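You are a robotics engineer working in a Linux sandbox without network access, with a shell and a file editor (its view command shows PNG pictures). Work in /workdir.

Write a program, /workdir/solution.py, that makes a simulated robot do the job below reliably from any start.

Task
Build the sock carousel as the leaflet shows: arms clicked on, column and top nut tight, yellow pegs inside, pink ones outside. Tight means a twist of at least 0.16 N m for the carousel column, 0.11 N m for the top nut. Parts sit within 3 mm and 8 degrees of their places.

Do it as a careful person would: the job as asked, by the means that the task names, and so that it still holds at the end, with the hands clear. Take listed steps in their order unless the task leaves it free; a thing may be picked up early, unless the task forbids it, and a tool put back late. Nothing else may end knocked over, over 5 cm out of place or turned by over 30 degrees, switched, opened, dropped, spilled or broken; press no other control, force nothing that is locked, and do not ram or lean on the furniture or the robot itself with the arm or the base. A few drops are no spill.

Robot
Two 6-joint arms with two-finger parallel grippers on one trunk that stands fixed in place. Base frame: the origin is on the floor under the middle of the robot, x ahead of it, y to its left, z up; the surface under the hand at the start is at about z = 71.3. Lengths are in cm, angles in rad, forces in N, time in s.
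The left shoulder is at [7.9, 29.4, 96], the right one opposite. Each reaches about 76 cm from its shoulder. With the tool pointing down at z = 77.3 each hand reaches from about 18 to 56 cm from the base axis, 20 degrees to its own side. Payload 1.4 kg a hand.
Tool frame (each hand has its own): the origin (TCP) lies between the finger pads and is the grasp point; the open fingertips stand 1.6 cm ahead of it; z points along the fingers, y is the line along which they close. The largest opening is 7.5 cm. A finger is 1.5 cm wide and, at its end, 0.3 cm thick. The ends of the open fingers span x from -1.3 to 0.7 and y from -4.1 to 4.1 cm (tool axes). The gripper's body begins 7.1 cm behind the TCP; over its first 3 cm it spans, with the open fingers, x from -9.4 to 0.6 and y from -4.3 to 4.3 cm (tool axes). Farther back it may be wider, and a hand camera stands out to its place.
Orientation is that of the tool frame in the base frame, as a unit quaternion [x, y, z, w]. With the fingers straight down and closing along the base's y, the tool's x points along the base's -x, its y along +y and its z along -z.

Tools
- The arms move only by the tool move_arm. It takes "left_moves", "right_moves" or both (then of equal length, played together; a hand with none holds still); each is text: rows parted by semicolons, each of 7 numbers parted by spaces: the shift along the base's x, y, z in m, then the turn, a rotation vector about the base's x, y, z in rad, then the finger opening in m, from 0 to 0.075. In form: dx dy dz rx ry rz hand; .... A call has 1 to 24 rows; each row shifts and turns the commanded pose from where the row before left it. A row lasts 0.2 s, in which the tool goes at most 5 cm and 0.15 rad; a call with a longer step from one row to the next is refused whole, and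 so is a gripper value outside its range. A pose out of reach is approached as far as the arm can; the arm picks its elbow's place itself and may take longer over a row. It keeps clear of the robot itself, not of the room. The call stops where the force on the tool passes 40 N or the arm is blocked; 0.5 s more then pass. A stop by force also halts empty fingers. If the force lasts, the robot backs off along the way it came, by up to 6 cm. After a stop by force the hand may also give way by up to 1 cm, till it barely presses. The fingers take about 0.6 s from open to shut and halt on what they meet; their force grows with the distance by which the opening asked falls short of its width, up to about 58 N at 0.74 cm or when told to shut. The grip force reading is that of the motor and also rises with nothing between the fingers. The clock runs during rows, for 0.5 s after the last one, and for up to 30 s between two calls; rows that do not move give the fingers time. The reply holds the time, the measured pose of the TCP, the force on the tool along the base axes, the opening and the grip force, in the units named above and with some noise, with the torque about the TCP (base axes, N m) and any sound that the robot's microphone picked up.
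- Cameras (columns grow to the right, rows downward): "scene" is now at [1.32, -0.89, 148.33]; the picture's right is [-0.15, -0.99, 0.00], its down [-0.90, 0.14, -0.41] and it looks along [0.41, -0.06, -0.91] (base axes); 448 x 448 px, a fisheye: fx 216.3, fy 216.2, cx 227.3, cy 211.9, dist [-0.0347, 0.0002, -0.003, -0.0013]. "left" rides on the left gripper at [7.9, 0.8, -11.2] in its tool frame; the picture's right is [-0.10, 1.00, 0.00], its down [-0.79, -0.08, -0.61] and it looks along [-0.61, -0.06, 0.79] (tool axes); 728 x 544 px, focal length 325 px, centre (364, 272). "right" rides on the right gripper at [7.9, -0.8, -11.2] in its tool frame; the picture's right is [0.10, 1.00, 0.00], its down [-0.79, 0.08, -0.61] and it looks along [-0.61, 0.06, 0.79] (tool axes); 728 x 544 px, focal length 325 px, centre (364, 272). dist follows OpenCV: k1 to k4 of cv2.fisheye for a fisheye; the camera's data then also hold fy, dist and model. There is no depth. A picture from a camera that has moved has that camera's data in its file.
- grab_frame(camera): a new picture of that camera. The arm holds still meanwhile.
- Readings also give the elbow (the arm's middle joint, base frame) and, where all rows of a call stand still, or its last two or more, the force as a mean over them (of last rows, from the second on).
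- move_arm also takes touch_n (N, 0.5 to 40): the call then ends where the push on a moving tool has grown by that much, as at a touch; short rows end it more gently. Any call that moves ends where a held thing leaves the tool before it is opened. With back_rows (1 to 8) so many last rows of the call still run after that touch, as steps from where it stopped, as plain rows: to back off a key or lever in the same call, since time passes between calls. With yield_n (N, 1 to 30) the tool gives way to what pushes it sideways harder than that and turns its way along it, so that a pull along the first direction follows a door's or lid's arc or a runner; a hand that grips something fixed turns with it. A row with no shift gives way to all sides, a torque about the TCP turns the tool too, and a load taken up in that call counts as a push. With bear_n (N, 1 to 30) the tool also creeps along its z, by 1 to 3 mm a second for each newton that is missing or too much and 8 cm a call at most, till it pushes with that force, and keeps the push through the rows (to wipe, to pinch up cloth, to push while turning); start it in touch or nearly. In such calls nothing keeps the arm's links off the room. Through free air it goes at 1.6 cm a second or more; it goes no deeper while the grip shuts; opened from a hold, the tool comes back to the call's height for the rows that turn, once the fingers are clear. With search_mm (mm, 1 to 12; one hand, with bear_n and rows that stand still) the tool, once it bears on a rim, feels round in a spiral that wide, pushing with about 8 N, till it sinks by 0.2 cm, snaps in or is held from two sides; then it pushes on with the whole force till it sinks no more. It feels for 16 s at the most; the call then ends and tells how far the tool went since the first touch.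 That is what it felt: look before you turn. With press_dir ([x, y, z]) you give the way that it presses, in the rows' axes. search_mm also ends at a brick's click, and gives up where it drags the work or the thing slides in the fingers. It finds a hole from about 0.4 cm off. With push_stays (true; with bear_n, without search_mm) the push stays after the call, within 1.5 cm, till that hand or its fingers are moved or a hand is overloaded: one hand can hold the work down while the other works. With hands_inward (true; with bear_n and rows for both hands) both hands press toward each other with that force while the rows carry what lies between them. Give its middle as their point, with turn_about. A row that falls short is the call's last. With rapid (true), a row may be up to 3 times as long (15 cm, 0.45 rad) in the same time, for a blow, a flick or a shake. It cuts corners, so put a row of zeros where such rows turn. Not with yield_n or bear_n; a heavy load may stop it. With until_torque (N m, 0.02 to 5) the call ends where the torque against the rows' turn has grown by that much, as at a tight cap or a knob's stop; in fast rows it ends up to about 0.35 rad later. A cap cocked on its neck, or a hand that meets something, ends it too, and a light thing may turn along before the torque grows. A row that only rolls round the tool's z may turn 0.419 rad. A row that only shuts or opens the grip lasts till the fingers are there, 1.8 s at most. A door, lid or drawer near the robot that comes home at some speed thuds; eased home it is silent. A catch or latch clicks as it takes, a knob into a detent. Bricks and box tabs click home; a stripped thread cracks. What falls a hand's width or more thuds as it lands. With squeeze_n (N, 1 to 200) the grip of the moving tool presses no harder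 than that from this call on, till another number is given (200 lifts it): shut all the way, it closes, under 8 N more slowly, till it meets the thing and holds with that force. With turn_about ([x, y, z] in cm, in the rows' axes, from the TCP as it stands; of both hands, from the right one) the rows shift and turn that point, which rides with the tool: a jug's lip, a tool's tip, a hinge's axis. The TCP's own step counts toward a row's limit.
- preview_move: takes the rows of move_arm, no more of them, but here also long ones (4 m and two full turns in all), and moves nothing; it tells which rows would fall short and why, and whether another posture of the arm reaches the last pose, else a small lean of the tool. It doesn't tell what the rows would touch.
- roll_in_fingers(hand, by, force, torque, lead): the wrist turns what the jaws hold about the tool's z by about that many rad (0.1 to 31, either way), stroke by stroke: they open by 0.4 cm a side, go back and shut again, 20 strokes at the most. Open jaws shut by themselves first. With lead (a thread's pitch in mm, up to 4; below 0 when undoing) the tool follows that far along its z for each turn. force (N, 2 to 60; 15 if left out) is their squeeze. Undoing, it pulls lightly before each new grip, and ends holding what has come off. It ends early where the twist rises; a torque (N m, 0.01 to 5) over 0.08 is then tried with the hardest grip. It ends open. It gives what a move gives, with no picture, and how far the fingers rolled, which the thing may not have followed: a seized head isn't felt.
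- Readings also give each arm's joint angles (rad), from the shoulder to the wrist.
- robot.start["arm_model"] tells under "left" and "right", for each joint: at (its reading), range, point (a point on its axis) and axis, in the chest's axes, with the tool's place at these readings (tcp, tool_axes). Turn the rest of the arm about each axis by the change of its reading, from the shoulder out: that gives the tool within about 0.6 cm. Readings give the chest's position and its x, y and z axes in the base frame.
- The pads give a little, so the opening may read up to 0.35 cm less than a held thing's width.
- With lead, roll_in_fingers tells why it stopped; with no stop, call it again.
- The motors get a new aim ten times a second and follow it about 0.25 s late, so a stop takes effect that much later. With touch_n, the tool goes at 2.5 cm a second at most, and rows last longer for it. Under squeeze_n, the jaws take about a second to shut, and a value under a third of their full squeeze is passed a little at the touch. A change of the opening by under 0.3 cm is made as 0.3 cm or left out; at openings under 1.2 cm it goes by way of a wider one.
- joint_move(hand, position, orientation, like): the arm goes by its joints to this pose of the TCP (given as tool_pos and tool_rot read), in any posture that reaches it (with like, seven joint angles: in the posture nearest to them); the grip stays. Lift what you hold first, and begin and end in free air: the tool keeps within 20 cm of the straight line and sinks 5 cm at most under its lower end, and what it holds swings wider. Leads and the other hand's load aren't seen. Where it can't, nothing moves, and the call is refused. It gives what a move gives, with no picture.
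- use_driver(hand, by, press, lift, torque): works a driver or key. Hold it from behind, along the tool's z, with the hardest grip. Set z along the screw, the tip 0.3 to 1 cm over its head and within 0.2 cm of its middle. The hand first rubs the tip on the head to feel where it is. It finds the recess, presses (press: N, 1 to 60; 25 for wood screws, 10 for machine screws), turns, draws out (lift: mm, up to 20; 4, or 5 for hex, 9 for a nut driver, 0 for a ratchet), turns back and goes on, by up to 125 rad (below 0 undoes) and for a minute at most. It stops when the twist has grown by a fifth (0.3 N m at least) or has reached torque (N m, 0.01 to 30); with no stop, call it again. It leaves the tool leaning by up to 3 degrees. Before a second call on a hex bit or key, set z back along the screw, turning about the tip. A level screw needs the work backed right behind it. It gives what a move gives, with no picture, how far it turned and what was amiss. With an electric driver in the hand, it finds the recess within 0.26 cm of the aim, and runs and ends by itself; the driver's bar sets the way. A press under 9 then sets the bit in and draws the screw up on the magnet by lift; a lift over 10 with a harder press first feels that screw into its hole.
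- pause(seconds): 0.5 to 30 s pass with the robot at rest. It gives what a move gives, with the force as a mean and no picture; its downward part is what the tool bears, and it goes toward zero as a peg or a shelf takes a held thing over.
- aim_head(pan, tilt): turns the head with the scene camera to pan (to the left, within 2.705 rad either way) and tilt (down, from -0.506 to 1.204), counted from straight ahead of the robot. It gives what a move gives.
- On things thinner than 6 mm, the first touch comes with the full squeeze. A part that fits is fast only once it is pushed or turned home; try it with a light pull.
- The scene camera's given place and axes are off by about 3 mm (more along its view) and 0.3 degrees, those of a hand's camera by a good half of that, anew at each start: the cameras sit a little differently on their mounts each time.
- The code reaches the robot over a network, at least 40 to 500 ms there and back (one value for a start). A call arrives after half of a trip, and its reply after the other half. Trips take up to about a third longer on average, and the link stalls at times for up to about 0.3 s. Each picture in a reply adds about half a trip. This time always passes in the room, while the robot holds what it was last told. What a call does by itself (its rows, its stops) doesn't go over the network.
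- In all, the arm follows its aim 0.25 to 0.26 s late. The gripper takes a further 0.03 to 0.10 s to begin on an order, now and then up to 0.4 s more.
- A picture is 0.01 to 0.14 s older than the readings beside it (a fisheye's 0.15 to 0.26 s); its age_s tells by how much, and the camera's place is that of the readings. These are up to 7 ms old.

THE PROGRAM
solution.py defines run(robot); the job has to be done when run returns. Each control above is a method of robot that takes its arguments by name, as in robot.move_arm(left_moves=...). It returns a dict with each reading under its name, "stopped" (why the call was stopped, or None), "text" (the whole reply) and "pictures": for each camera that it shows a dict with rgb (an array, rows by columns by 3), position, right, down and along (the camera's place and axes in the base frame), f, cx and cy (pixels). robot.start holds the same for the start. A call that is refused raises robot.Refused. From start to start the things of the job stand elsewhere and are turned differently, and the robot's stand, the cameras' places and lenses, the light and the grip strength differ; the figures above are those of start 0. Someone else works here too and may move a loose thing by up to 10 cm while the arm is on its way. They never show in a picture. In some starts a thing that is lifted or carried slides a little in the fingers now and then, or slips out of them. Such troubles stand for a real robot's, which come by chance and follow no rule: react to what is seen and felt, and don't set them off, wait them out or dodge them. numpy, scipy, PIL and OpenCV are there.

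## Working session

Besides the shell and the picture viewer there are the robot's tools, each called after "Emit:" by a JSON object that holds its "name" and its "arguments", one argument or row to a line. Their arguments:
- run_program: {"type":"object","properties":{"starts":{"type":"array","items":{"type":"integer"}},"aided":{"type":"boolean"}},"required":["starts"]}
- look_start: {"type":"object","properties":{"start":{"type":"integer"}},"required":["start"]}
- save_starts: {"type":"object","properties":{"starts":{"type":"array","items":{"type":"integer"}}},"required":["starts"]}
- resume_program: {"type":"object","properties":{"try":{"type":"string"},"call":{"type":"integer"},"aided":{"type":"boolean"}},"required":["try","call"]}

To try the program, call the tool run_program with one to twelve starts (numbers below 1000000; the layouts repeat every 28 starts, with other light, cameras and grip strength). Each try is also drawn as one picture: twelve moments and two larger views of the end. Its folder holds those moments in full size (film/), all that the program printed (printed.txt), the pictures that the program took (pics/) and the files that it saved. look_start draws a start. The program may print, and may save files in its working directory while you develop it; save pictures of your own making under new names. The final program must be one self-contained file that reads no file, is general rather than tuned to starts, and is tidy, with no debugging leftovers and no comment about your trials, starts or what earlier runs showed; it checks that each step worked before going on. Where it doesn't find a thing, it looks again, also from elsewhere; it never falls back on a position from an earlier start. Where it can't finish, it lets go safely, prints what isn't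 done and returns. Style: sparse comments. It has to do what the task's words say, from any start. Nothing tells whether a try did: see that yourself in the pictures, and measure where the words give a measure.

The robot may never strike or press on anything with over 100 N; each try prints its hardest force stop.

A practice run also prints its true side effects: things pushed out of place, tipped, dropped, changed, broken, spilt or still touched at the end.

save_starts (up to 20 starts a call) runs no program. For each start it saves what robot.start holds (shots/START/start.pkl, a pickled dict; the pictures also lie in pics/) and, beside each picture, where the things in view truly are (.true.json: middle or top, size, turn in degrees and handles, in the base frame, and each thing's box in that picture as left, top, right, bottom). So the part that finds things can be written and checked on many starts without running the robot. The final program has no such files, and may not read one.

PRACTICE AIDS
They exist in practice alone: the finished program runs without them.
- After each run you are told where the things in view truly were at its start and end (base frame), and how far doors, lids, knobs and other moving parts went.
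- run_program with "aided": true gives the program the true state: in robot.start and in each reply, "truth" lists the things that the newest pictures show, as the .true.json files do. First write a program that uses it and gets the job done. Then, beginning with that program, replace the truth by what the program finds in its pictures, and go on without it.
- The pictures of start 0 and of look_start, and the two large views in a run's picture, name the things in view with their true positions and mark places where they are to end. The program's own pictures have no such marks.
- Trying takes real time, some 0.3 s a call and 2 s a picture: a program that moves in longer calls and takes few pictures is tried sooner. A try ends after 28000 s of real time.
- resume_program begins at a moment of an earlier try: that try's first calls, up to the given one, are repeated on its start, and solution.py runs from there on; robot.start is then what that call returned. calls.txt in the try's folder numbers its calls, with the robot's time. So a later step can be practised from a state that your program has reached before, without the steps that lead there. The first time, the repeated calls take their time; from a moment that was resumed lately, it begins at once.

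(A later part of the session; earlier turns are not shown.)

```bash
cd /workdir; wc -l dev/src/*.py; cat dev/src/h_build.py
```

```text
   105 dev/src/a_geom.py
   167 dev/src/b_shapes.py
   401 dev/src/c_vision.py
   302 dev/src/d_arm.py
   183 dev/src/e_space.py
   208 dev/src/f_hand.py
   319 dev/src/g_job.py
   650 dev/src/h_build.py
  2335 total


# ---------------------------------------------------------------- the carousel

HUB_SEAT, NUT_SEAT = FOOT_TOP + COLLAR_TOP, FOOT_TOP + SPINDLE_TOP
ARM_SLOTS = about(Z, yaws(4, 2 * PI)) @ pose([PIN_RADIUS - PIN_HOLE, 0, HUB_TOP])
SAG = 0.065


@dataclass
class Fitting:
    """slots: where the parts of a kind belong, on the foot or on the hub. lip: the part's point that leads in.
    entry: its way from the first touch to the seat. slack: how far it may miss then. rest: where it is let go."""
    slots: np.ndarray
    lip: tuple
    entry: float
    slack: tuple
    rest: float


ROUND_SLACK = (0.08, 0.08, 0.3, 0.04, 0.04, 1)
FITTINGS = {COLUMN: Fitting(pose([FOOT_TOP * Z]), (0, 0, 0), STUD_TOP - FOOT_TOP, ROUND_SLACK, 0.4),
            HUB: Fitting(pose([HUB_SEAT * Z]), (0, 0, 0), COLUMN_TOP - COLLAR_TOP, ROUND_SLACK, 0),
            ARM: Fitting(ARM_SLOTS, (PIN_HOLE, 0, 0), PIN_TOP - HUB_TOP, (0.055, 0.07, 0.3, 0.04, 0.04, 0.06), 0),
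            NUT: Fitting(pose([NUT_SEAT * Z]), (0, 0, 0), COLUMN_TOP - SPINDLE_TOP, ROUND_SLACK, 0.6),
            **{kind: Fitting(ARM_SLOTS @ pose([PEG_HOLES[colour], 0, ARM_TOP - PEG_NECK]), (0, 0, 0), PEG_NECK,
                             (0.15, 0.04, 0.3, 0.05, 0.06, 0.06), 0) for colour, kind in PEGS.items()}}
ON_HUB = (ARM, *PEGS.values())


class Carousel:
    """What has been built. filled lists kinds with their slots' numbers; the hub spins and rocks on its spindle."""

    def __init__(self, place):
        self.frame, self.filled = pose([*place[:2], TABLE]), []
        self.spun, self.lost = np.eye(4), False
        self.update()

    def update(self):
        self.stem, self.rotor = Shape().add(FOOT.shape, UPRIGHT), Shape().add(DISC, UPRIGHT).add(PINS, UPRIGHT)
        for kind, index in self.filled:
            if kind in (COLUMN, ARM, NUT):
                (self.rotor if kind is ARM else self.stem).add(kind.shape, FITTINGS[kind].slots[index])

    def remove(self, kind, index):
        self.filled.remove((kind, index))
        self.update()

    def count(self, kind):
        return (kind is FOOT) + sum(other is kind for other, _ in self.filled)

    @property
    def hub(self):
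        return self.frame @ pose(HUB_SEAT * Z) @ self.spun

    def slot(self, kind, index):
        return (self.hub if kind in ON_HUB else self.frame) @ FITTINGS[kind].slots[index]

    def pegs(self):
        return [(kind.shape, self.slot(kind, index)) for kind, index in self.filled if kind in PEGS.values()]

    def bodies(self):
        return [(self.stem, self.frame)] + [(self.rotor, self.hub)] * self.count(HUB) + self.pegs()

    def rockings(self):
        """The hub as it was, level, and sagging to its heavy side."""
        level = about(Z, heading(self.spun[:3, 0]))
        heavy = sum((ARM_SLOTS[index, :3, 0] for kind, index in self.filled if kind is ARM), np.zeros(3))
        sagging = level @ pose(1.6 * SAG * Z, SAG * np.cross(Z, unit(heavy)))
        return [self.spun, level] + [sagging] * bool(length(heavy) > 0.5) if self.count(ARM) else [level]

    def fit_stem(self, picture, frame):
        prior = stiffness([0.4, 0.4, 0.12, 0.006, 0.006, 0.01])
        others = [(shape, frame @ inverse(self.frame) @ place) for shape, place in self.bodies()[1:]]
        return fit([picture.covered(others, 0.15)], self.stem, frame, prior, reaches=(8, 6, 4, 3, 2, 2))

    def locate(self, picture, turn=0.0):
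        """Finds the foot and the hub, which may have spun by turn; gives both fits."""
        stem = self.fit_stem(picture, self.frame)
        if stem.met < 0.5:
            stem = max(stem, self.fit_stem(picture, snap(picture, FOOT, self.frame, 3)), key=lambda result: result.met)
        if stem.met < 0.35:
            self.lost = True
            raise Trouble('the carousel is not where it was')
        self.frame = pose([*stem.frame[:2, 3], TABLE])
        if not self.count(HUB):
            return stem, None
        seat, scene = stem.frame @ pose(HUB_SEAT * Z), picture.covered([(self.stem, stem.frame)], -0.02)
        turns = np.arange(-int(turn / 0.025), int(turn / 0.025) + 1) * 0.025
        trials = [(agreement(scene, self.rotor, seat @ about(Z, angle) @ rocking, 3) - 0.05 * min(abs(angle), 0.5),
                   seat @ about(Z, angle) @ rocking) for rocking in self.rockings()[:3 if turn else 1] for angle in turns]
        scene = scene.covered([(shape, seat @ self.spun @ inverse(self.hub) @ frame) for shape, frame in self.pegs()]
                              * (turn < 0.3), 0.1)
        prior = stiffness([0.1, 0.1, 0.1, *[0.03 if self.count(ARM) else 0.003] * 2, 0.04 if turn else 0.012])
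        rotor = max((fit([scene], self.rotor, frame, prior, nudge(frame, np.r_[seat[:3, 3] - frame[:3, 3], 0, 0, 0]),
                         (4, 3, 2, 2)) for _, frame in sorted(trials, key=lambda trial: -trial[0])[:4]),
                    key=lambda result: result.met)
        self.spun = inverse(seat) @ rotor.frame
        return stem, rotor

    def inspect(self, picture, stem, kind, index):
        """How far above its seat a fitted part stands: inf if it is missing, nan if this picture cannot tell."""
        frames = {entry: stem.frame @ inverse(self.frame) @ self.slot(*entry) for entry in self.filled}
        seat, lip = frames.pop((kind, index)), FITTINGS[kind].lip
        scene = picture.covered([(FOOT.shape, stem.frame)] + [(entry[0].shape, frame) for entry, frame in frames.items()], -0.02)
        trials = shifted(seat, np.outer(np.arange(0, FITTINGS[kind].entry, 0.15), Z))
        start = max(trials, key=lambda frame: agreement(scene, kind.shape, frame, 3))
        result = fit([scene], kind.shape, start, stiffness([0.06, 0.06, 0.2, 0.02, 0.02, 0.02]), reaches=(4, 3, 2, 2))
        points = carry(result.frame, 0.8 * cloud(kind.shape, 0.4) + 0.2 * kind.shape.middle)
        shown = scene.shows(points)
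        colour = picture.masks[kind.colour][picture.index(points[shown])].sum() / (shown.sum() + 1)
        height = point(result.frame - seat, lip)[2]
        trace('inspect', kind.name, index, height, 'met', result.met, result.count, 'colour', colour, shown.mean())
        if shown.mean() < 0.2 or result.count < 20:
            return np.nan
        return height if result.met > 0.4 and colour > 0.3 else np.inf if colour < 0.3 else np.nan

    def sight(self, picture, kind, index, turn=0.0):
        """A slot's pose as this picture has it."""
        stem, rotor = self.locate(picture, turn)
        LAST[:] = stem, rotor
        slot = FITTINGS[kind].slots[index]
        if kind not in PEGS.values():
            return (rotor if kind is ARM else stem).frame @ slot
        scene = picture.covered([(self.stem, stem.frame)] + self.pegs(), 0.1)
        arm = fit([scene], ARM.shape, rotor.frame @ ARM_SLOTS[index], stiffness([0.1] * 3 + [0.02] * 3), reaches=(3, 2, 2))
        return arm.frame @ inverse(ARM_SLOTS[index]) @ slot


LAST = []


# ---------------------------------------------------------------- building

def regard_load(hand, picture):
    """Finds how the part sits in the fingers; it can slide and swivel between the pads."""
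    load, pads = hand.load, hand.here @ pose(0.7 * Z)
    shape, centre = load.kind.shape, hand.here @ load.seat

    def fit_from(start):
        arm = lever(pads[:3, 3] - start[:3, 3])
        prior = arm.T @ stiffness([0.2, 0.06, 0.15, 0.02, 0.06, 0.02], pads[:3, :3]) @ arm
        return fit([picture], shape, start, prior, reaches=(7, 5, 4, 3, 2, 2))
    result = fit_from(centre)
    if result.met < 0.7:
        slips = [pads @ pose([0.3 * (x - 3), 0, 0.3 * (z - 3)], 0.1 * (turn - 3) * Y) @ inverse(pads) @ centre
                 for x, z, turn in np.ndindex(7, 7, 7)]
        slips.sort(key=lambda frame: -agreement(picture, shape, frame, 4))
        other = max(map(fit_from, slips[:5]), key=lambda option: option.met)
        result = other if other.met > result.met + 0.1 else result
    load.seat = inverse(hand.here) @ result.frame
    picture.cover(shape, result.frame, 0.1)
    return result


PECKS = [(0, 0), (0, 0), (1, 0), (-1, 0), (0, 0.7), (0, -0.7), (2, 0), (-2, 0), (1, 1), (-1, -1), (1, -1), (-1, 1),
         (3, 0), (-3, 0)]
SWEEP = 1.8


@dataclass
class Thread:
    """knob: the height at which the part is turned; twist: the reading at which it is tight, joint friction included."""
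    knob: float
    strokes: int
    twist: float


THREADS = {COLUMN: Thread(7.5, 7, 0.42), NUT: Thread(2.2, 12, 0.36)}


def cheapest(moves):
    return min((move.cost for move in moves), default=np.inf)


class Builder(Workplace):
    def confirm(self, picture, part, guess, planned, slack):
        """The motion that takes the part from planned to where this picture has it, near guess."""
        kind, corners = part.kind, carry(part.frame, part.kind.shape.corners)
        others = [(other.kind.shape, guess @ inverse(kind.like(part.frame, guess)) @ other.frame)
                  for other in self.map.parts if other is not part and length(other.middle - part.middle) < 15
                  and other.kind.shape.hides(carry(inverse(other.frame), corners), point(inverse(other.frame), picture.eye)).any()]
        scene = picture.covered(others, 0.05)
        sighting = judge(scene, kind, guess, 0, 0.2)
        if sighting.fit.met < 0.65:
            sighting = max(sighting, judge(scene, kind, snap(scene, kind, guess, 1.5), 0, 0.2), key=lambda one: one.fit.met)
        inside = coverage(scene, kind, sighting.fit.frame)[1]
        frame = shifted(sighting.frame, point(sighting.fit.frame - sighting.frame, kind.shape.middle))
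        trace('confirm', kind.name, sighting.fit.met, sighting.fit.count, inside, gap(frame, planned), gap(frame, sighting.frame)[:3])
        if part not in self.map.parts or sighting.fit.met < 0.45 or inside < 0.55:
            part.merit *= 0.8
        elif self.map.agrees(replace(part, frame=frame), planned, slack):
            return kind.like(frame, planned) @ inverse(planned)
        else:
            self.map.put(kind, shifted(sighting.frame, (part.rest - sighting.frame)[2, 3] * Z), 0.6, part)
        raise Trouble('the %s is not where it was' % kind.name)

    def approach(self, move, way, opening):
        """Comes to within way of a grip and looks at the part again; gives the motion that mends the plan."""
        hand, part, planned = move.hand, move.part, move.part.frame
        self.travel(hand, hand.joints_for(shifted(move.source @ move.grip.frames[0], way)), opening)
        picture = self.scan(hand)
        picture.camera, guess = hand.here @ hand.lens(), part.frame
        for seen, relative, _ in picture.view.notes:
            if seen is part:
                guess = shifted(guess, point(picture.camera @ relative - guess, part.kind.shape.middle))
        return self.confirm(picture, part, guess, planned, 1.3)

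    def pick(self, move):
        hand, part, grip, width = move.hand, move.part, move.grip.frames[0], move.grip.widths[0]
        planned, tool = part.frame, move.source @ grip
        motion = self.approach(move, -6 * tool[:3, 2], width + 1.9)
        hand.settle(motion @ tool @ pose(-2.4 * Z), 0.3, 3)
        tool = self.confirm(hand.look(), part, motion @ planned, motion @ planned, 0.5) @ motion @ tool
        if not hand.slide(tool, 0.8):
            raise Trouble('something is in the way of the %s' % part.kind.name)
        hand.settle(tool, 0.3, 3)
        trace('pick miss', gap(tool, hand.here))
        hand.stay(1, 0, squeeze_n=200)
        self.map.parts.remove(part)
        step = gap(inverse(hand.here) @ tool, UPRIGHT) * [1, 0, 1, 0, 1, 0]
        hand.load = Load(part.kind, pose(step[:3], step[3:]) @ inverse(grip), width, move)
        hand.check_load()
        hand.slide(shifted(hand.here, 4 * Z))
        hand.check_load()

    def drag(self, move):
        hand, part = move.hand, move.part
        tool = self.approach(move, 4 * Z, 0.0) @ move.source @ move.grip.frames[0]
        hand.settle(shifted(tool, 1.3 * Z), 0.25, 3)
        hand.slide(tool, 0.4, push=2)
        start = hand.here
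        trace('drag from', gap(start, tool), hand.force, near(hand.robot, part.kind.name, part.middle, 8))
        hand.slide(shifted(tool, move.way / move.share), 0.6, push=2.5)
        self.map.put(part.kind, shifted(part.frame, move.share * (hand.here - start)[:3, 3] * (X + Y)), 0.55, part)
        trace('drag to', gap(hand.here, tool), hand.force, move.way)
        hand.slide(shifted(hand.here, 4 * Z), 0.8)
        self.scan(hand)
        trace('dragged', near(hand.robot, part.kind.name, part.middle, 8))

    def let_go(self, hand, way):
        hand.stay(2, hand.load.width + 1.2)
        hand.load = None
        hand.slide(shifted(hand.here, 1.5 * unit(way)), 0.8)
        hand.slide(shifted(hand.here, way - 1.5 * unit(way)))

    def set_down(self, hand, target):
        kind, lean = hand.load.kind, hand.load.move.grip.leans[0]
        self.travel(hand, hand.joints_for(shifted(target, 3 * Z) @ inverse(hand.load.seat)))
        hand.check_load()
        regard_load(hand, hand.look())
        tool = target @ inverse(hand.load.seat)
        hand.settle(shifted(tool, 0.7 * Z), 0.15, 3)
        hand.slide(shifted(tool, -0.15 * Z), 0.4)
        frame = shifted(target, ((hand.here @ hand.load.seat)[:3, 3] - target[:3, 3]) * (X + Y))
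        self.map.put(kind, frame, 0.7)
        self.let_go(hand, -6 * hand.here[:3, 2] if abs(lean) > 1 else 5 * Z)
        self.scan(hand)

    def aim_load(self, hand, index, turn=0.0):
        """Looks at the load and the carousel; gives the pose of the load's slot."""
        hand.check_load()
        picture, kind = hand.look(), hand.load.kind
        held = regard_load(hand, picture)
        slot = self.carousel.sight(picture, kind, index, turn)
        debug(hand, picture, held, *LAST)
        return kind.like(slot, held.frame)

    def enter(self, hand, index):
        """Lines the load up over its slot and dips it past the rim, a little to the side if it has met the rim."""
        load, fitting = hand.load, FITTINGS[hand.load.kind]
        lip, turn = pose(fitting.lip), 0.2
        for along, across in PECKS:
            for look in range(4):
                slot = self.aim_load(hand, index, turn * (look == 0))
                rim, tip = shifted(slot, fitting.entry * Z) @ lip, load.seat @ lip
                sight = unit((rim[:3, 3] - point(hand.here, hand.lens()[:3, 3])) * (X + Y))
                aim = tip, shifted(rim, 0.07 * (along * sight + across * np.cross(Z, sight))), 0.45, fitting.slack
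                miss = hand.miss(*aim)[0]
                trace('   miss', miss)
                if look and length(miss) < 0.8 + 0.25 * look:
                    break
                if length(miss) > 4:
                    hand.settle(shifted(rim, 0.55 * Z) @ inverse(tip), 0.3, 2)
< truncated lines 295-369 >
...        self.push_home(kind, index, seen[-1])
                    seen.clear()
                    break
            if not heights:
                return
        raise Trouble('not seen to sit home: ' + ', '.join(kind.name for kind, _ in heights))

    def face_carousel(self, entries):
        """Takes a hand to where its camera sees these parts from the side."""
        spots = np.array([point(self.carousel.slot(kind, index), kind.shape.middle + Z) for kind, index in entries])
        options = []
        for hand in self.hands:
            joints, shows = self.viewpoints(hand, spots, np.ones(len(spots)), 300)
            sights = spots.mean(0) - hand.camera(joints, 0.0, hand.errors)[:, :3, 3]
            scores = shows.sum(1) - 0.1 * length(sights) - 2 * np.abs(unit(sights)[:, 2] + 0.65)
            options += [(score, hand, stop) for score, stop in zip(scores, joints)]
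        _, hand, joints = max(options, key=lambda option: option[0] + 0.7 * self.random.random())
        self.travel(hand, joints)
        return hand

    def push_home(self, kind, index, height):
        """Presses a part that stands proud with the shut fingertips."""
        if kind in THREADS:
            self.tight.discard(kind)
            return
        top = pose({HUB: (1.0, 0, HUB_TOP), ARM: (PIN_HOLE + 1.2, 0, ARM_TOP)}.get(kind, (0, 0, PEG_TOP)))
        spots = shifted(self.carousel.slot(kind, index) @ top, (height + 1.2) * Z) @ about(Z, yaws(24, 2 * PI))
        heights, options = self.heights(), []
        for hand in self.hands:
            costs, frames = self.access(hand, spots, TOUCHES, heights, False)
            options += zip(costs + 4 * TOUCHES.costs, [hand] * len(costs), frames @ TOUCHES.frames)
        cost, hand, tool = min(options, key=lambda option: option[0])
        if not np.isfinite(cost):
            raise Trouble('no hand can press the %s home' % kind.name)
        self.travel(hand, hand.joints_for(shifted(tool, 3 * Z)), 0.0)
        tool = shifted(tool, (self.aim_at(hand, kind, index, 0.2) @ top - spots[0])[:3, 3])
        hand.settle(shifted(tool, (height + 0.8) * Z), 0.15, 3)
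        hand.heard = ''
        (self.click if kind is ARM else self.press)(hand, tool)
        hand.slide(shifted(hand.here, 4 * Z))

    def screw(self, kind):
        """Turns the part down stroke by stroke, and tightens it once it stops."""
        carousel, thread, opening = self.carousel, THREADS[kind], GRIPS[kind].widths[0] + 2.8
        hand = min(self.hands, key=lambda other: length(other.shoulder[:3, 3] - carousel.frame[:3, 3]))
        knob = FITTINGS[kind].slots[0] @ pose(thread.knob * Z)
        facing = heading(carousel.frame[:3, 3] - hand.shoulder[:3, 3])

        def come_over():
            self.travel(hand, hand.joints_for(tool_pose(point(carousel.frame @ knob, 5 * Z), facing, 0, -SWEEP)), opening)
            picture = hand.look()
            LAST[:] = carousel.locate(picture, PI / 4)
            debug(hand, picture, None, *LAST)
            tool = tool_pose((LAST[0].frame @ knob)[:3, 3], facing)
            hand.settle(shifted(tool, 2.5 * Z) @ about(Z, -SWEEP), 0.2, 2)
            return tool
        tool = come_over()
        for count in range(thread.strokes + 10):
            level = shifted(tool, (0.1 + FITTINGS[kind].rest * max(0, 1 - count / thread.strokes)) * Z)
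            if self.stroke(hand, level, opening, kind):
                continue
            hand.slide(shifted(hand.here, 4 * Z))
            tool = come_over()
            if self.tighten(hand, tool, opening, thread.twist):
                self.tight.add(kind)
                hand.slide(shifted(hand.here, 5 * Z))
                return
        raise Trouble('the %s does not get tight' % kind.name)

    @staticmethod
    def stroke(hand, tool, opening, kind):
        """Half a turn with a light grip; tells whether the part ran freely."""
        hand.slide(tool @ about(Z, -SWEEP))
        hand.stay(1, 0, squeeze_n=22)
        if hand.width < opening - 3.5:
            hand.stay(1, opening)
            raise Trouble('there is nothing to turn')
        rolls = np.linspace(-SWEEP, SWEEP, 15)[1:]
        free = hand.follow(hand.joints_for(tool @ about(Z, rolls)), 2, rapid=True, until_torque=0.11) and hand.torque[2] < 0.2
        trace('stroke', free, hand.joints[5], hand.torque, hand.force, hand.width, (hand.here - tool)[:3, 3], (hand.reply['stopped'] or '')[:70],
              tr(hand.robot, kind.name.split()[-1])[-1:])
        hand.stay(1, opening)
        if free:
            hand.follow(hand.joints_for(tool @ about(Z, rolls[::-1] - 0.25)), rapid=True)
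        return free

    @staticmethod
    def tighten(hand, tool, opening, twist):
        """Winds the wrist up little by little with a firm grip, leaning on the part; tells whether it bore the twist."""
        start = tool @ about(Z, -SWEEP)
        hand.slide(start)
        hand.settle(start, 0.2, 2)
        hand.stay(1, 0, squeeze_n=200)
        start, tight = hand.here, False
        for roll in np.arange(0, 0.5, 0.015):
            hand.follow(hand.joints_for(start @ about(Z, [roll, roll])), 8)
            trace('tighten', roll, hand.joints[5], hand.torque, hand.force, tr(hand.robot, 'column', 'nut', 'foot'), hand.heard)
            tight = hand.torque[2] > twist
            if tight or roll > 0.15 and hand.torque[2] < 0.17:
                break
        hand.follow(np.tile(hand.joints, (2, 1)) - 0.01 * np.eye(6)[5])
        hand.stay(2, opening)
        return tight

    def add(self, kind):
        if not self.search(kind, 1, 12):
            raise Trouble('the %s is not to be seen' % kind.name)
        move = (not self.carousel.count(ARM) and self.rescue()) or self.choose(kind)
        for again in (True, True, False):
            if move.spin:
                trace('spin', move.spin)
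                self.turn_hub(move.spin)
                move = self.choose(kind, again)
        self.carry_out(move)

    def carry_out(self, move):
        trace('move', move.part.kind.name, move.cost, move.hand.name, move.grip.leans, move.grip.costs, move.grip.widths, move.index, move.part.middle)
        if not move.grip.widths[0]:
            return self.drag(move)
        self.pick(move)
        if move.index is None:
            self.set_down(move.hand, move.target)
        else:
            self.mount(move)

    def put_back(self, hand):
        """Sets the load down where it came from, or else on a free spot."""
        load, heights = hand.load, self.heights()
        source = load.move.source
        for frame in [source, *self.stages(load.kind, source[:3, 3], heights)]:
            cost, target = self.access(hand, variants(load.kind, frame), load.move.grip, heights, False)
            if np.isfinite(cost[0]) and heights.clearance(carry(frame, cloud(load.kind.shape, 0.8)) + 0.2 * Z) >= 0.3:
                return self.set_down(hand, target[0])
        raise Trouble('no room to put the %s down' % load.kind.name)

    def recover(self):
        """Empties the hands, lifts them clear and takes stock."""
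        for hand in self.hands:
            kind, low = hand.load and hand.load.kind, self.heights().clearance(carry(hand.here, hand.points())) < 2
            if kind and not hand.holds():
                hand.stay(2, max(hand.width, hand.load.width) + 1.2)
                hand.load = None
            if low:
                hand.slide(shifted(hand.here, 4 * Z), 0.8)
            if hand.load:
                self.put_back(hand)
            elif kind:
                self.scan(hand)
                self.search(kind, self.loose(kind), 5)
        if self.carousel and self.carousel.lost:
            self.park(self.hands)
            self.carousel.frame = snap(self.overview(), FOOT, self.carousel.frame, 13)
            self.carousel.lost = False

    def attempt(self, step, *arguments):
        """Tries a step until it goes through."""
        for self.doubt in range(8):
            try:
                if self.doubt:
                    self.recover()
                return step(*arguments)
            except (Trouble, self.robot.Refused) as trouble:
                print('Trying again:', trouble)
                trace('TROUBLE', trouble)
        raise Trouble('too many setbacks')

    def look_round(self):
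        self.take_in(self.overview(), 0.3)
        for hand in self.hands:
            self.survey(hand, 8)
        for kind in KINDS[:-1]:
            self.search(kind, kind.count, 4)
        if not self.map.sure(FOOT):
            raise Trouble('the foot is not to be seen')
        foot = self.map.sure(FOOT)[0]
        self.map.parts.remove(foot)
        self.carousel = Carousel(foot.middle)

    def next_step(self):
        """Does the next thing that the leaflet asks for; tells whether all is built and checked."""
        if not self.carousel:
            return self.look_round()
        for kind in FITTINGS:
            if self.loose(kind):
                return self.add(kind)
            if kind in THREADS and kind not in self.tight:
                return self.screw(kind)
        self.check(None, self.carousel.filled, 0.4)
        return len(self.tight) == len(THREADS)

    def build(self):
        for _ in range(70):
            if self.attempt(self.next_step):
                return self.park(self.hands)
            checkpoint(self)
        raise Trouble('it takes too many steps')

    def give_up(self):
        """Puts down what is held, draws the hands back and tells what is left to do."""
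        for step in (self.recover, lambda: self.park(self.hands)):
            try:
                step()
            except (Trouble, self.robot.Refused):
                pass
        left = ['%s (%d)' % (kind.name, self.loose(kind)) for kind in FITTINGS if self.loose(kind)]
        left += ['tightening the ' + kind.name for kind in THREADS if kind not in self.tight]
        return ', '.join(left) or 'the last check'

    def endings(self, kind, spins):
        """For each hand and grip, the best way to hold a part at a free slot, with the hub spun by one of spins."""
        carousel, grips, best = self.carousel, GRIPS[kind], {}
        free = [index for index in range(kind.count) if (kind, index) not in carousel.filled]
        spun = carousel.spun
        for angle in spins:
            carousel.spun = about(Z, angle) @ spun
            heights = self.heights()
            goals = np.array([variants(kind, shifted(carousel.slot(kind, index), FITTINGS[kind].rest * Z)) for index in free])
            for hand in self.hands:
                costs, targets = self.access(hand, goals.reshape(-1, 4, 4), grips, heights, False)
                costs += grips.costs + (SPIN + 0.2 * abs(angle)) * bool(angle) + self.doubt * self.random.random(len(costs))
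                for k in np.flatnonzero(np.isfinite(costs)):
                    index = free[length(goals[:, 0, :3, 3] - targets[k][:3, 3]).argmin()]
                    if (hand, k) not in best or costs[k] < best[hand, k].cost:
                        best[hand, k] = Move(costs[k], None, hand, grips[[k]], None, targets[k], index, angle)
        carousel.spun = spun
        return list(best.values())

    def choose(self, kind, may_spin=True):
        """The next move toward fitting a part of this kind: straight, else by a new grip, else by clearing room."""
        may_spin = may_spin and kind in ON_HUB and self.carousel.count(ARM)
        ends = self.endings(kind, wrap(yaws(12, 2 * PI)) if may_spin else [0.0])
        if not ends:
            raise Trouble('no hand can put the %s in its place' % kind.name)
        parts = {part: self.heights(part) for part in self.map.sure(kind)[:self.loose(kind)]}
        moves = [move for part, heights in parts.items() for move in self.direct(part, ends, heights)]
        if cheapest(moves) > DETOUR + 2.5 + self.doubt:
            for part, heights in parts.items():
                def onward(frame):
                    moved = replace(part, frame=frame)
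                    return min(cheapest(self.direct(moved, ends, heights)), FAR + self.remoteness(moved.middle))
                moves += self.detours(part, onward)
                if cheapest(moves) > 9:
                    moves += self.shifts(part, onward)
        for part in parts:
            if cheapest(moves) >= FAR:
                moves += self.clearings(part)
        if not moves:
            raise Trouble('no hand can take hold of the %s' % kind.name)
        return min(moves, key=lambda move: move.cost)

    def rescue(self):
        """A move for a part that the finished carousel would shut in, if there is one."""
        for part in self.map.parts:
            if part.kind in (NUT, *ON_HUB) and length(part.middle - self.carousel.frame[:3, 3]) < 24:
                outlook = self.outlook(part)
                moves = self.detours(part, outlook) if outlook(part.frame) > 4 else []
                if cheapest(moves) < FAR:
                    return min(moves, key=lambda move: move.cost)
        return None

    def turn_hub(self, angle):
        """Leads an arm round between the open fingers, by as much of angle as a hand can."""
        carousel, heights, options = self.carousel, self.heights(), []
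        surroundings = Heights(self.ground)
        turns = carousel.frame @ about(Z, np.linspace(0, angle, 13)) @ inverse(carousel.frame)
        for hand, (kind, index) in product(self.hands, carousel.filled):
            if kind is ARM:
                frame = carousel.slot(ARM, index)
                for cost, grip in zip(self.access(hand, frame[None], STRADDLES, heights, False)[0] + STRADDLES.costs, STRADDLES.frames):
                    joints = hand.joints_for(shifted(turns[:, None] @ frame @ grip, np.outer([0, 4], Z)))
                    steps = np.cumprod(surroundings.arm_clearance(hand, joints, hand_points(3.5)).min(1) >= 1).sum()
                    options.append((cost - 0.5 * steps, steps, hand, index, grip))
        cost, steps, hand, index, grip = min(options, key=lambda option: option[0])
        if not np.isfinite(cost) or steps < 3:
            raise Trouble('no hand can turn the hub')
        self.travel(hand, hand.joints_for(shifted(carousel.slot(ARM, index) @ grip, 4 * Z)), 3.5)
        tool = self.aim_at(hand, ARM, index, 0.2) @ grip
        hand.settle(shifted(tool, 2.5 * Z), 0.3, 2)
        hand.slide(tool)
        angle *= (steps - 1) / 12
        arc = carousel.frame @ about(Z, np.linspace(0, angle, int(abs(angle) / 0.1) + 2)) @ inverse(carousel.frame) @ tool
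        joints = hand.joints_for(arc)
        hand.follow(joints[np.cumprod(hand.leeway(joints) > -0.02) > 0])
        carousel.spun = about(Z, angle) @ carousel.spun
        hand.slide(shifted(hand.here, 4 * Z))
        self.aim_at(hand, ARM, index, 0.4)

    def aim_at(self, hand, kind, index, turn):
        picture = hand.look()
        slot = self.carousel.sight(picture, kind, index, turn)
        debug(hand, picture, None, *LAST)
        return slot
```

```bash
cd /workdir; cat dev/xlib.py; cat dev/devrun.py; cat dev/go; cat dev/build.py; cat dev/brief.py; cat dev/replay.py
```

```text
def tr(robot,*words): return [(x['centre'],x['yaw'],x['tilt'],x['foot_top_z'][0]) for w in words for x in true_things(robot,w) if 'thumb' not in x['name']]
def near(robot,word,p,r=4): return [(x['centre'],x['yaw'],x['tilt'],x['foot_top_z'][0]) for x in true_things(robot,word) if length(np.array(x['centre'])[:2]-p[:2])<r and x['centre'][2]>p[2]-5]
def trace(*a):
    W=WORK[0]
    print('[%d]'%W.robot.n if W else '',*['%.2f'%x if isinstance(x,float) else x for x in a])
def say(h,tag,word=None):
    r=h.reply; t=r['text']; extra=[l for l in t.split('\n') if not l.startswith(('left','right','time','chest','head'))]
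    print('[%d] %s t=%.0f'%(h.robot.n,tag,r['time_s']),h.here[:3,3],'lag',np.round((h.joints-h.aim)*100,1),'w %.2f F'%h.width,h.force,'T',h.torque,'|',' '.join(extra)[:200],near(h.robot,word,h.here[:3,3]) if word else '')
def boot(robot,path):
    import re
    robot=Logged(robot,int(re.findall(r'(\d+)\.pkl',path)[0])); W=load_state(path,robot); WORK[0]=W
    for h in W.hands:
        if not hasattr(h,'gears'): h.gears=np.tanh((h.aim-h.reading)/0.003); h.heard=''
    for v in W.map.views:
        if not hasattr(v,'gears'): v.gears=None if v.lag is None else np.tanh(v.lag/0.003); W.map.old=True
    if W.map.__dict__.pop('old',0): W.map.adjust()
    W.__dict__.setdefault('tight',{COLUMN}); W.doubt=0
    if W.carousel: W.carousel.__dict__.setdefault('lost',False)
    for h in W.hands: h.__dict__.setdefault('last_held',np.full(3,-100.))
    if W.carousel: W.carousel.update()
    if hasattr(W.room,'frame'):
        L=pickle.load(open(path.rsplit('/',1)[0]+'/log.pkl','rb')); p=[e['r']['pictures']['scene'] for e in L['log'] if e['kw'].get('camera')=='scene'][0]
        W.room=W.map.room=Room(plan_view(dict(p,rgb=cv2.imdecode(p['rgb'],1)))); W.ground=Heights.ground(W.room,W.hands)
    return robot,W
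def checkpoint(W,loud=True):
    dump_state(W,'state_%d.pkl'%W.robot.n); print('== state %d t=%.0f cpu=%.0f'%(W.robot.n,max(h.reply['time_s'] for h in W.hands),time.process_time()),[(k.name,i) for k,i in W.carousel.filled][-1:])
def report(W,robot=None):
    for q in W.map.parts: print('  %-11s'%q.kind.name,q.middle,'%.0f'%(heading(q.frame[:3,0 if q.upright else 2])*57.3),q.upright,q.looks,'%.2f'%q.merit)
def overlay(p,items,box=(164,30,564,400),sc=2):
    x0,y0,x1,y1=box
    im=cv2.resize(np.uint8(p.rgb[y0:y1,x0:x1,::-1]),None,fx=sc,fy=sc,interpolation=cv2.INTER_CUBIC); im=np.uint8(255*(im/255.)**0.7)
    for shape,frame,col in items:
        eye=point(inverse(frame),p.eye); pts,_,_=shape.edges(eye,3*length(eye-shape.middle)/p.focal); pts=carry(frame,pts); pts=pts[p.shows(pts,shape)]
        for u in (p.project(pts)-[x0,y0]+0.5)*sc-0.5: cv2.circle(im,(int(u[0]*16),int(u[1]*16)),12,col,-1,cv2.LINE_AA,4)
    return im
def debug(hand,p,a,b,c):
    W=WORK[0]; n=hand.robot.n; C=W.carousel
    im=overlay(p,([(hand.load.kind.shape,a.frame,(0,0,255))] if a else [])+[(C.stem,b.frame,(0,255,255))]+([(C.rotor,c.frame,(0,255,0))] if c else []))
    m=' '.join('%.2f/%d'%(x.met,x.count) for x in (a,b,c) if x)
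    cv2.putText(im,'%d %s'%(n,m),(5,25),0,0.8,(255,255,0),2); cv2.imwrite('ov_%04d.jpg'%n,im)
    print('   [%d] met'%n,m,'seat',hand.load.seat[:3,3] if a else '','dz %.2f'%(b.frame[2,3]-74),'spun',C.spun[:3,3],np.round(angles(C.spun[:3,:3])*57.3,1),[t[1:3] for t in tr(hand.robot,'hub')])
WORK=[None]
import pickle,time,sys,io,traceback
np.set_printoptions(precision=2,suppress=True,linewidth=200)
class Logged:
    def __init__(s,robot,base=0):
        s._r=robot; s.start=robot.start; s.Refused=robot.Refused; s.log=[]; s.n=base; s.truth=robot.start.get('truth')
    def __getattr__(s,name):
        def f(**kw):
            try: r=getattr(s._r,name)(**kw)
            except s.Refused as e:
                s.n+=1; s.log.append(dict(kind=name,kw=kw,refused=str(e),n=s.n)); raise
            s.n+=1; s.truth=r.get('truth',s.truth); d=dict(r)
            if d.get('pictures'): d['pictures']={c:dict(p,rgb=cv2.imencode('.png',p['rgb'])[1]) for c,p in d['pictures'].items()}
            s.log.append(dict(kind=name,kw=kw,r=d,n=s.n)); return r
        return f
    def save(s): pickle.dump(dict(start=s.start,log=s.log),open('log.pkl','wb'))
def _registry():
    g=globals(); reg={'kind%d'%i:k for i,k in enumerate(KINDS)}
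    reg.update({'cls'+n:v for n,v in g.items() if isinstance(v,type) and v.__module__==Hand.__module__})
    return reg
def dump_state(obj,name):
    reg={id(v):k for k,v in _registry().items()}
    class P(pickle.Pickler):
        def persistent_id(s,o):
            if isinstance(o,Logged): return 'robot'
            if isinstance(o,(Picture,Heights)): return 'none'
            return reg.get(id(o))
    P(open(name,'wb')).dump(obj)
def load_state(name,robot):
    reg=_registry(); reg['robot']=robot; reg['none']=None
    class U(pickle.Unpickler):
        def persistent_load(s,k): return reg[k]
    return U(open(name,'rb')).load()
def true_things(robot,word): return [t for t in robot.truth or [] if word in t['name']]
#!/bin/bash
# dev/go [RUN CALL [code]] : build solution.py that resumes from a saved state (or runs from the start)
cd /workdir
if [ -n "$1" ]; then d=$(ls -d runs/$(printf %03d ${1%%.*})_start$( [[ $1 == *.* ]] && echo ${1##*.} || echo '*')); echo $d; boot="robot,W=boot(robot,'/workdir/$d/state_$2.pkl')"; else boot="robot=Logged(robot); W=WORK[0]=Builder(robot)"; fi
cat > /tmp/main.py <<EOT
def run(robot):
    $boot
    try:
        ${3:-W.build()}
    except Exception: traceback.print_exc(file=sys.stdout)
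    robot.save()
EOT
python3 dev/build.py dev/devrun.py dev/xlib.py /tmp/x.py /tmp/main.py && python3 -c "import solution" && python3 -m pyflakes solution.py 2>/dev/null | head
import glob,sys,types
def source(extra=()):
    return ''.join(open(f).read() for f in sorted(glob.glob('/workdir/dev/src/[a-z]_*.py'))+list(extra))
def module():
    open('/workdir/dev/lib.py','w').write(source())
if __name__=='__main__':
    module(); open('/workdir/solution.py','w').write(source(sys.argv[1:]).rstrip()+'\n')
import sys; sys.path.insert(0,'/workdir/dev')
from film import *
np.set_printoptions(precision=2,suppress=True,linewidth=220)
d,L=runlog(sys.argv[1]); want=eval(sys.argv[2]); word=sys.argv[3] if len(sys.argv)>3 else None
for e in L['log']:
    if e['n'] in want:
        kw=e['kw']; h='left' if 'left_moves' in kw or kw.get('hand')=='left' or kw.get('camera')=='left' else 'right'
        r=e.get('r')
        if not r: print(e['n'],e['refused']); continue
        if e['kind']=='grab_frame': print(e['n'],'look'); continue
        mv=kw.get(h+'_moves',''); rows=np.array([list(map(float,x.split())) for x in mv.split(';')]) if mv else np.zeros((1,7))
        opts={k:v for k,v in kw.items() if not k.endswith('_moves') and e['kind']=='move_arm'}
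        T=[(np.array(t['centre']),t['yaw'],t['tilt']) for t in r.get('truth') or [] if word and word in t['name'] and np.linalg.norm(np.array(t['centre'])-r[h+'_tool_pos'])<9]
        print(e['n'],h[0],e['kind'][:4],len(rows),rows[:,:3].sum(0)*100,'o%.1f'%(rows[-1,6]*100),opts or '','pos',np.array(r[h+'_tool_pos']),'w',r[h+'_gripper_width'],'g',r[h+'_grip_force'],'F',np.array(r[h+'_wrist_force']),'Tz',r[h+'_torque'][2],r.get('heard') or '',(r['stopped'] or '')[:70],*T)
"""from replay import *; W=replay('41', 'state path'): a robot that gives back the logged replies in their order"""
import sys,glob,os; sys.path.insert(0,'/workdir/dev')
import build
exec(build.source(['/workdir/dev/devrun.py','/workdir/dev/xlib.py','/tmp/x.py']))
from film import runlog,shots,dec
class End(Exception): pass
class Fake:
    class Refused(Exception): pass
    def __init__(s,L,first=0): s.start=L['start']; s.L=[e for e in L['log'] if e['n']>first]; s.k=0
    def __getattr__(s,name):
        def f(**kw):
            if s.k>=len(s.L): raise End()
            e=s.L[s.k]; s.k+=1
            if e['kind']!=name: raise End('call %d: %s, logged %s'%(e['n'],name,e['kind']))
            if 'r' not in e: raise s.Refused(e['refused'])
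            return undo(e)
        return f
def undo(e):
    r=dict(e['r'])
    if r.get('pictures'): r['pictures']={c:dec(p) for c,p in r['pictures'].items()}
    return r
def replay(run,path=None):
    d,L=runlog(run); os.makedirs('/tmp/rep',exist_ok=True); os.chdir('/tmp/rep')
    if path is None: W=WORK[0]=Builder(Logged(Fake(L))); return W
    if isinstance(path,int): path=d+'/state_%d.pkl'%path
    import re; return boot(Fake(L,int(re.findall(r'(\d+)\.pkl',path)[0])),path)[1]
def at(run,path,call):
    """the state at path, with the hands as they were at call, and that call's picture"""
    W=replay(run,path); d,L=runlog(run); pic=None
    for e in L['log']:
        if W.robot.n<e['n']<=call and 'r' in e:
            r=undo(e)
            if e['kind']!='grab_frame':
                for h in W.hands: h.note(r)
            elif e['n']==call:
                c=e['kw']['camera']; h=W.hands[c=='right']; shot=r['pictures'][c]; W.robot.truth=r.get('truth')
                if c=='scene': return W,None,plan_view(shot)
                h.read(h.reading,camera_pose(shot)@inverse(h.mount)); return W,h,h.develop(shot)
def tile(ims,nc,name='/workdir/dev/a.png'):
    ims=list(ims)
    while len(ims)%nc: ims.append(0*ims[0])
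    cv2.imwrite(name,np.vstack([np.hstack(ims[i:i+nc]) for i in range(0,len(ims),nc)]))
def masks(p):
    im=np.uint8(p.rgb[...,::-1]*0.5)
    for k,c in dict(table=(120,60,0),teal=(200,200,0),pink=(180,100,255),yellow=(0,220,220),wood=(30,90,160),white=(255,255,255)).items(): im[p.masks[k]]=c
    im[~p.free]//=3; return im
```

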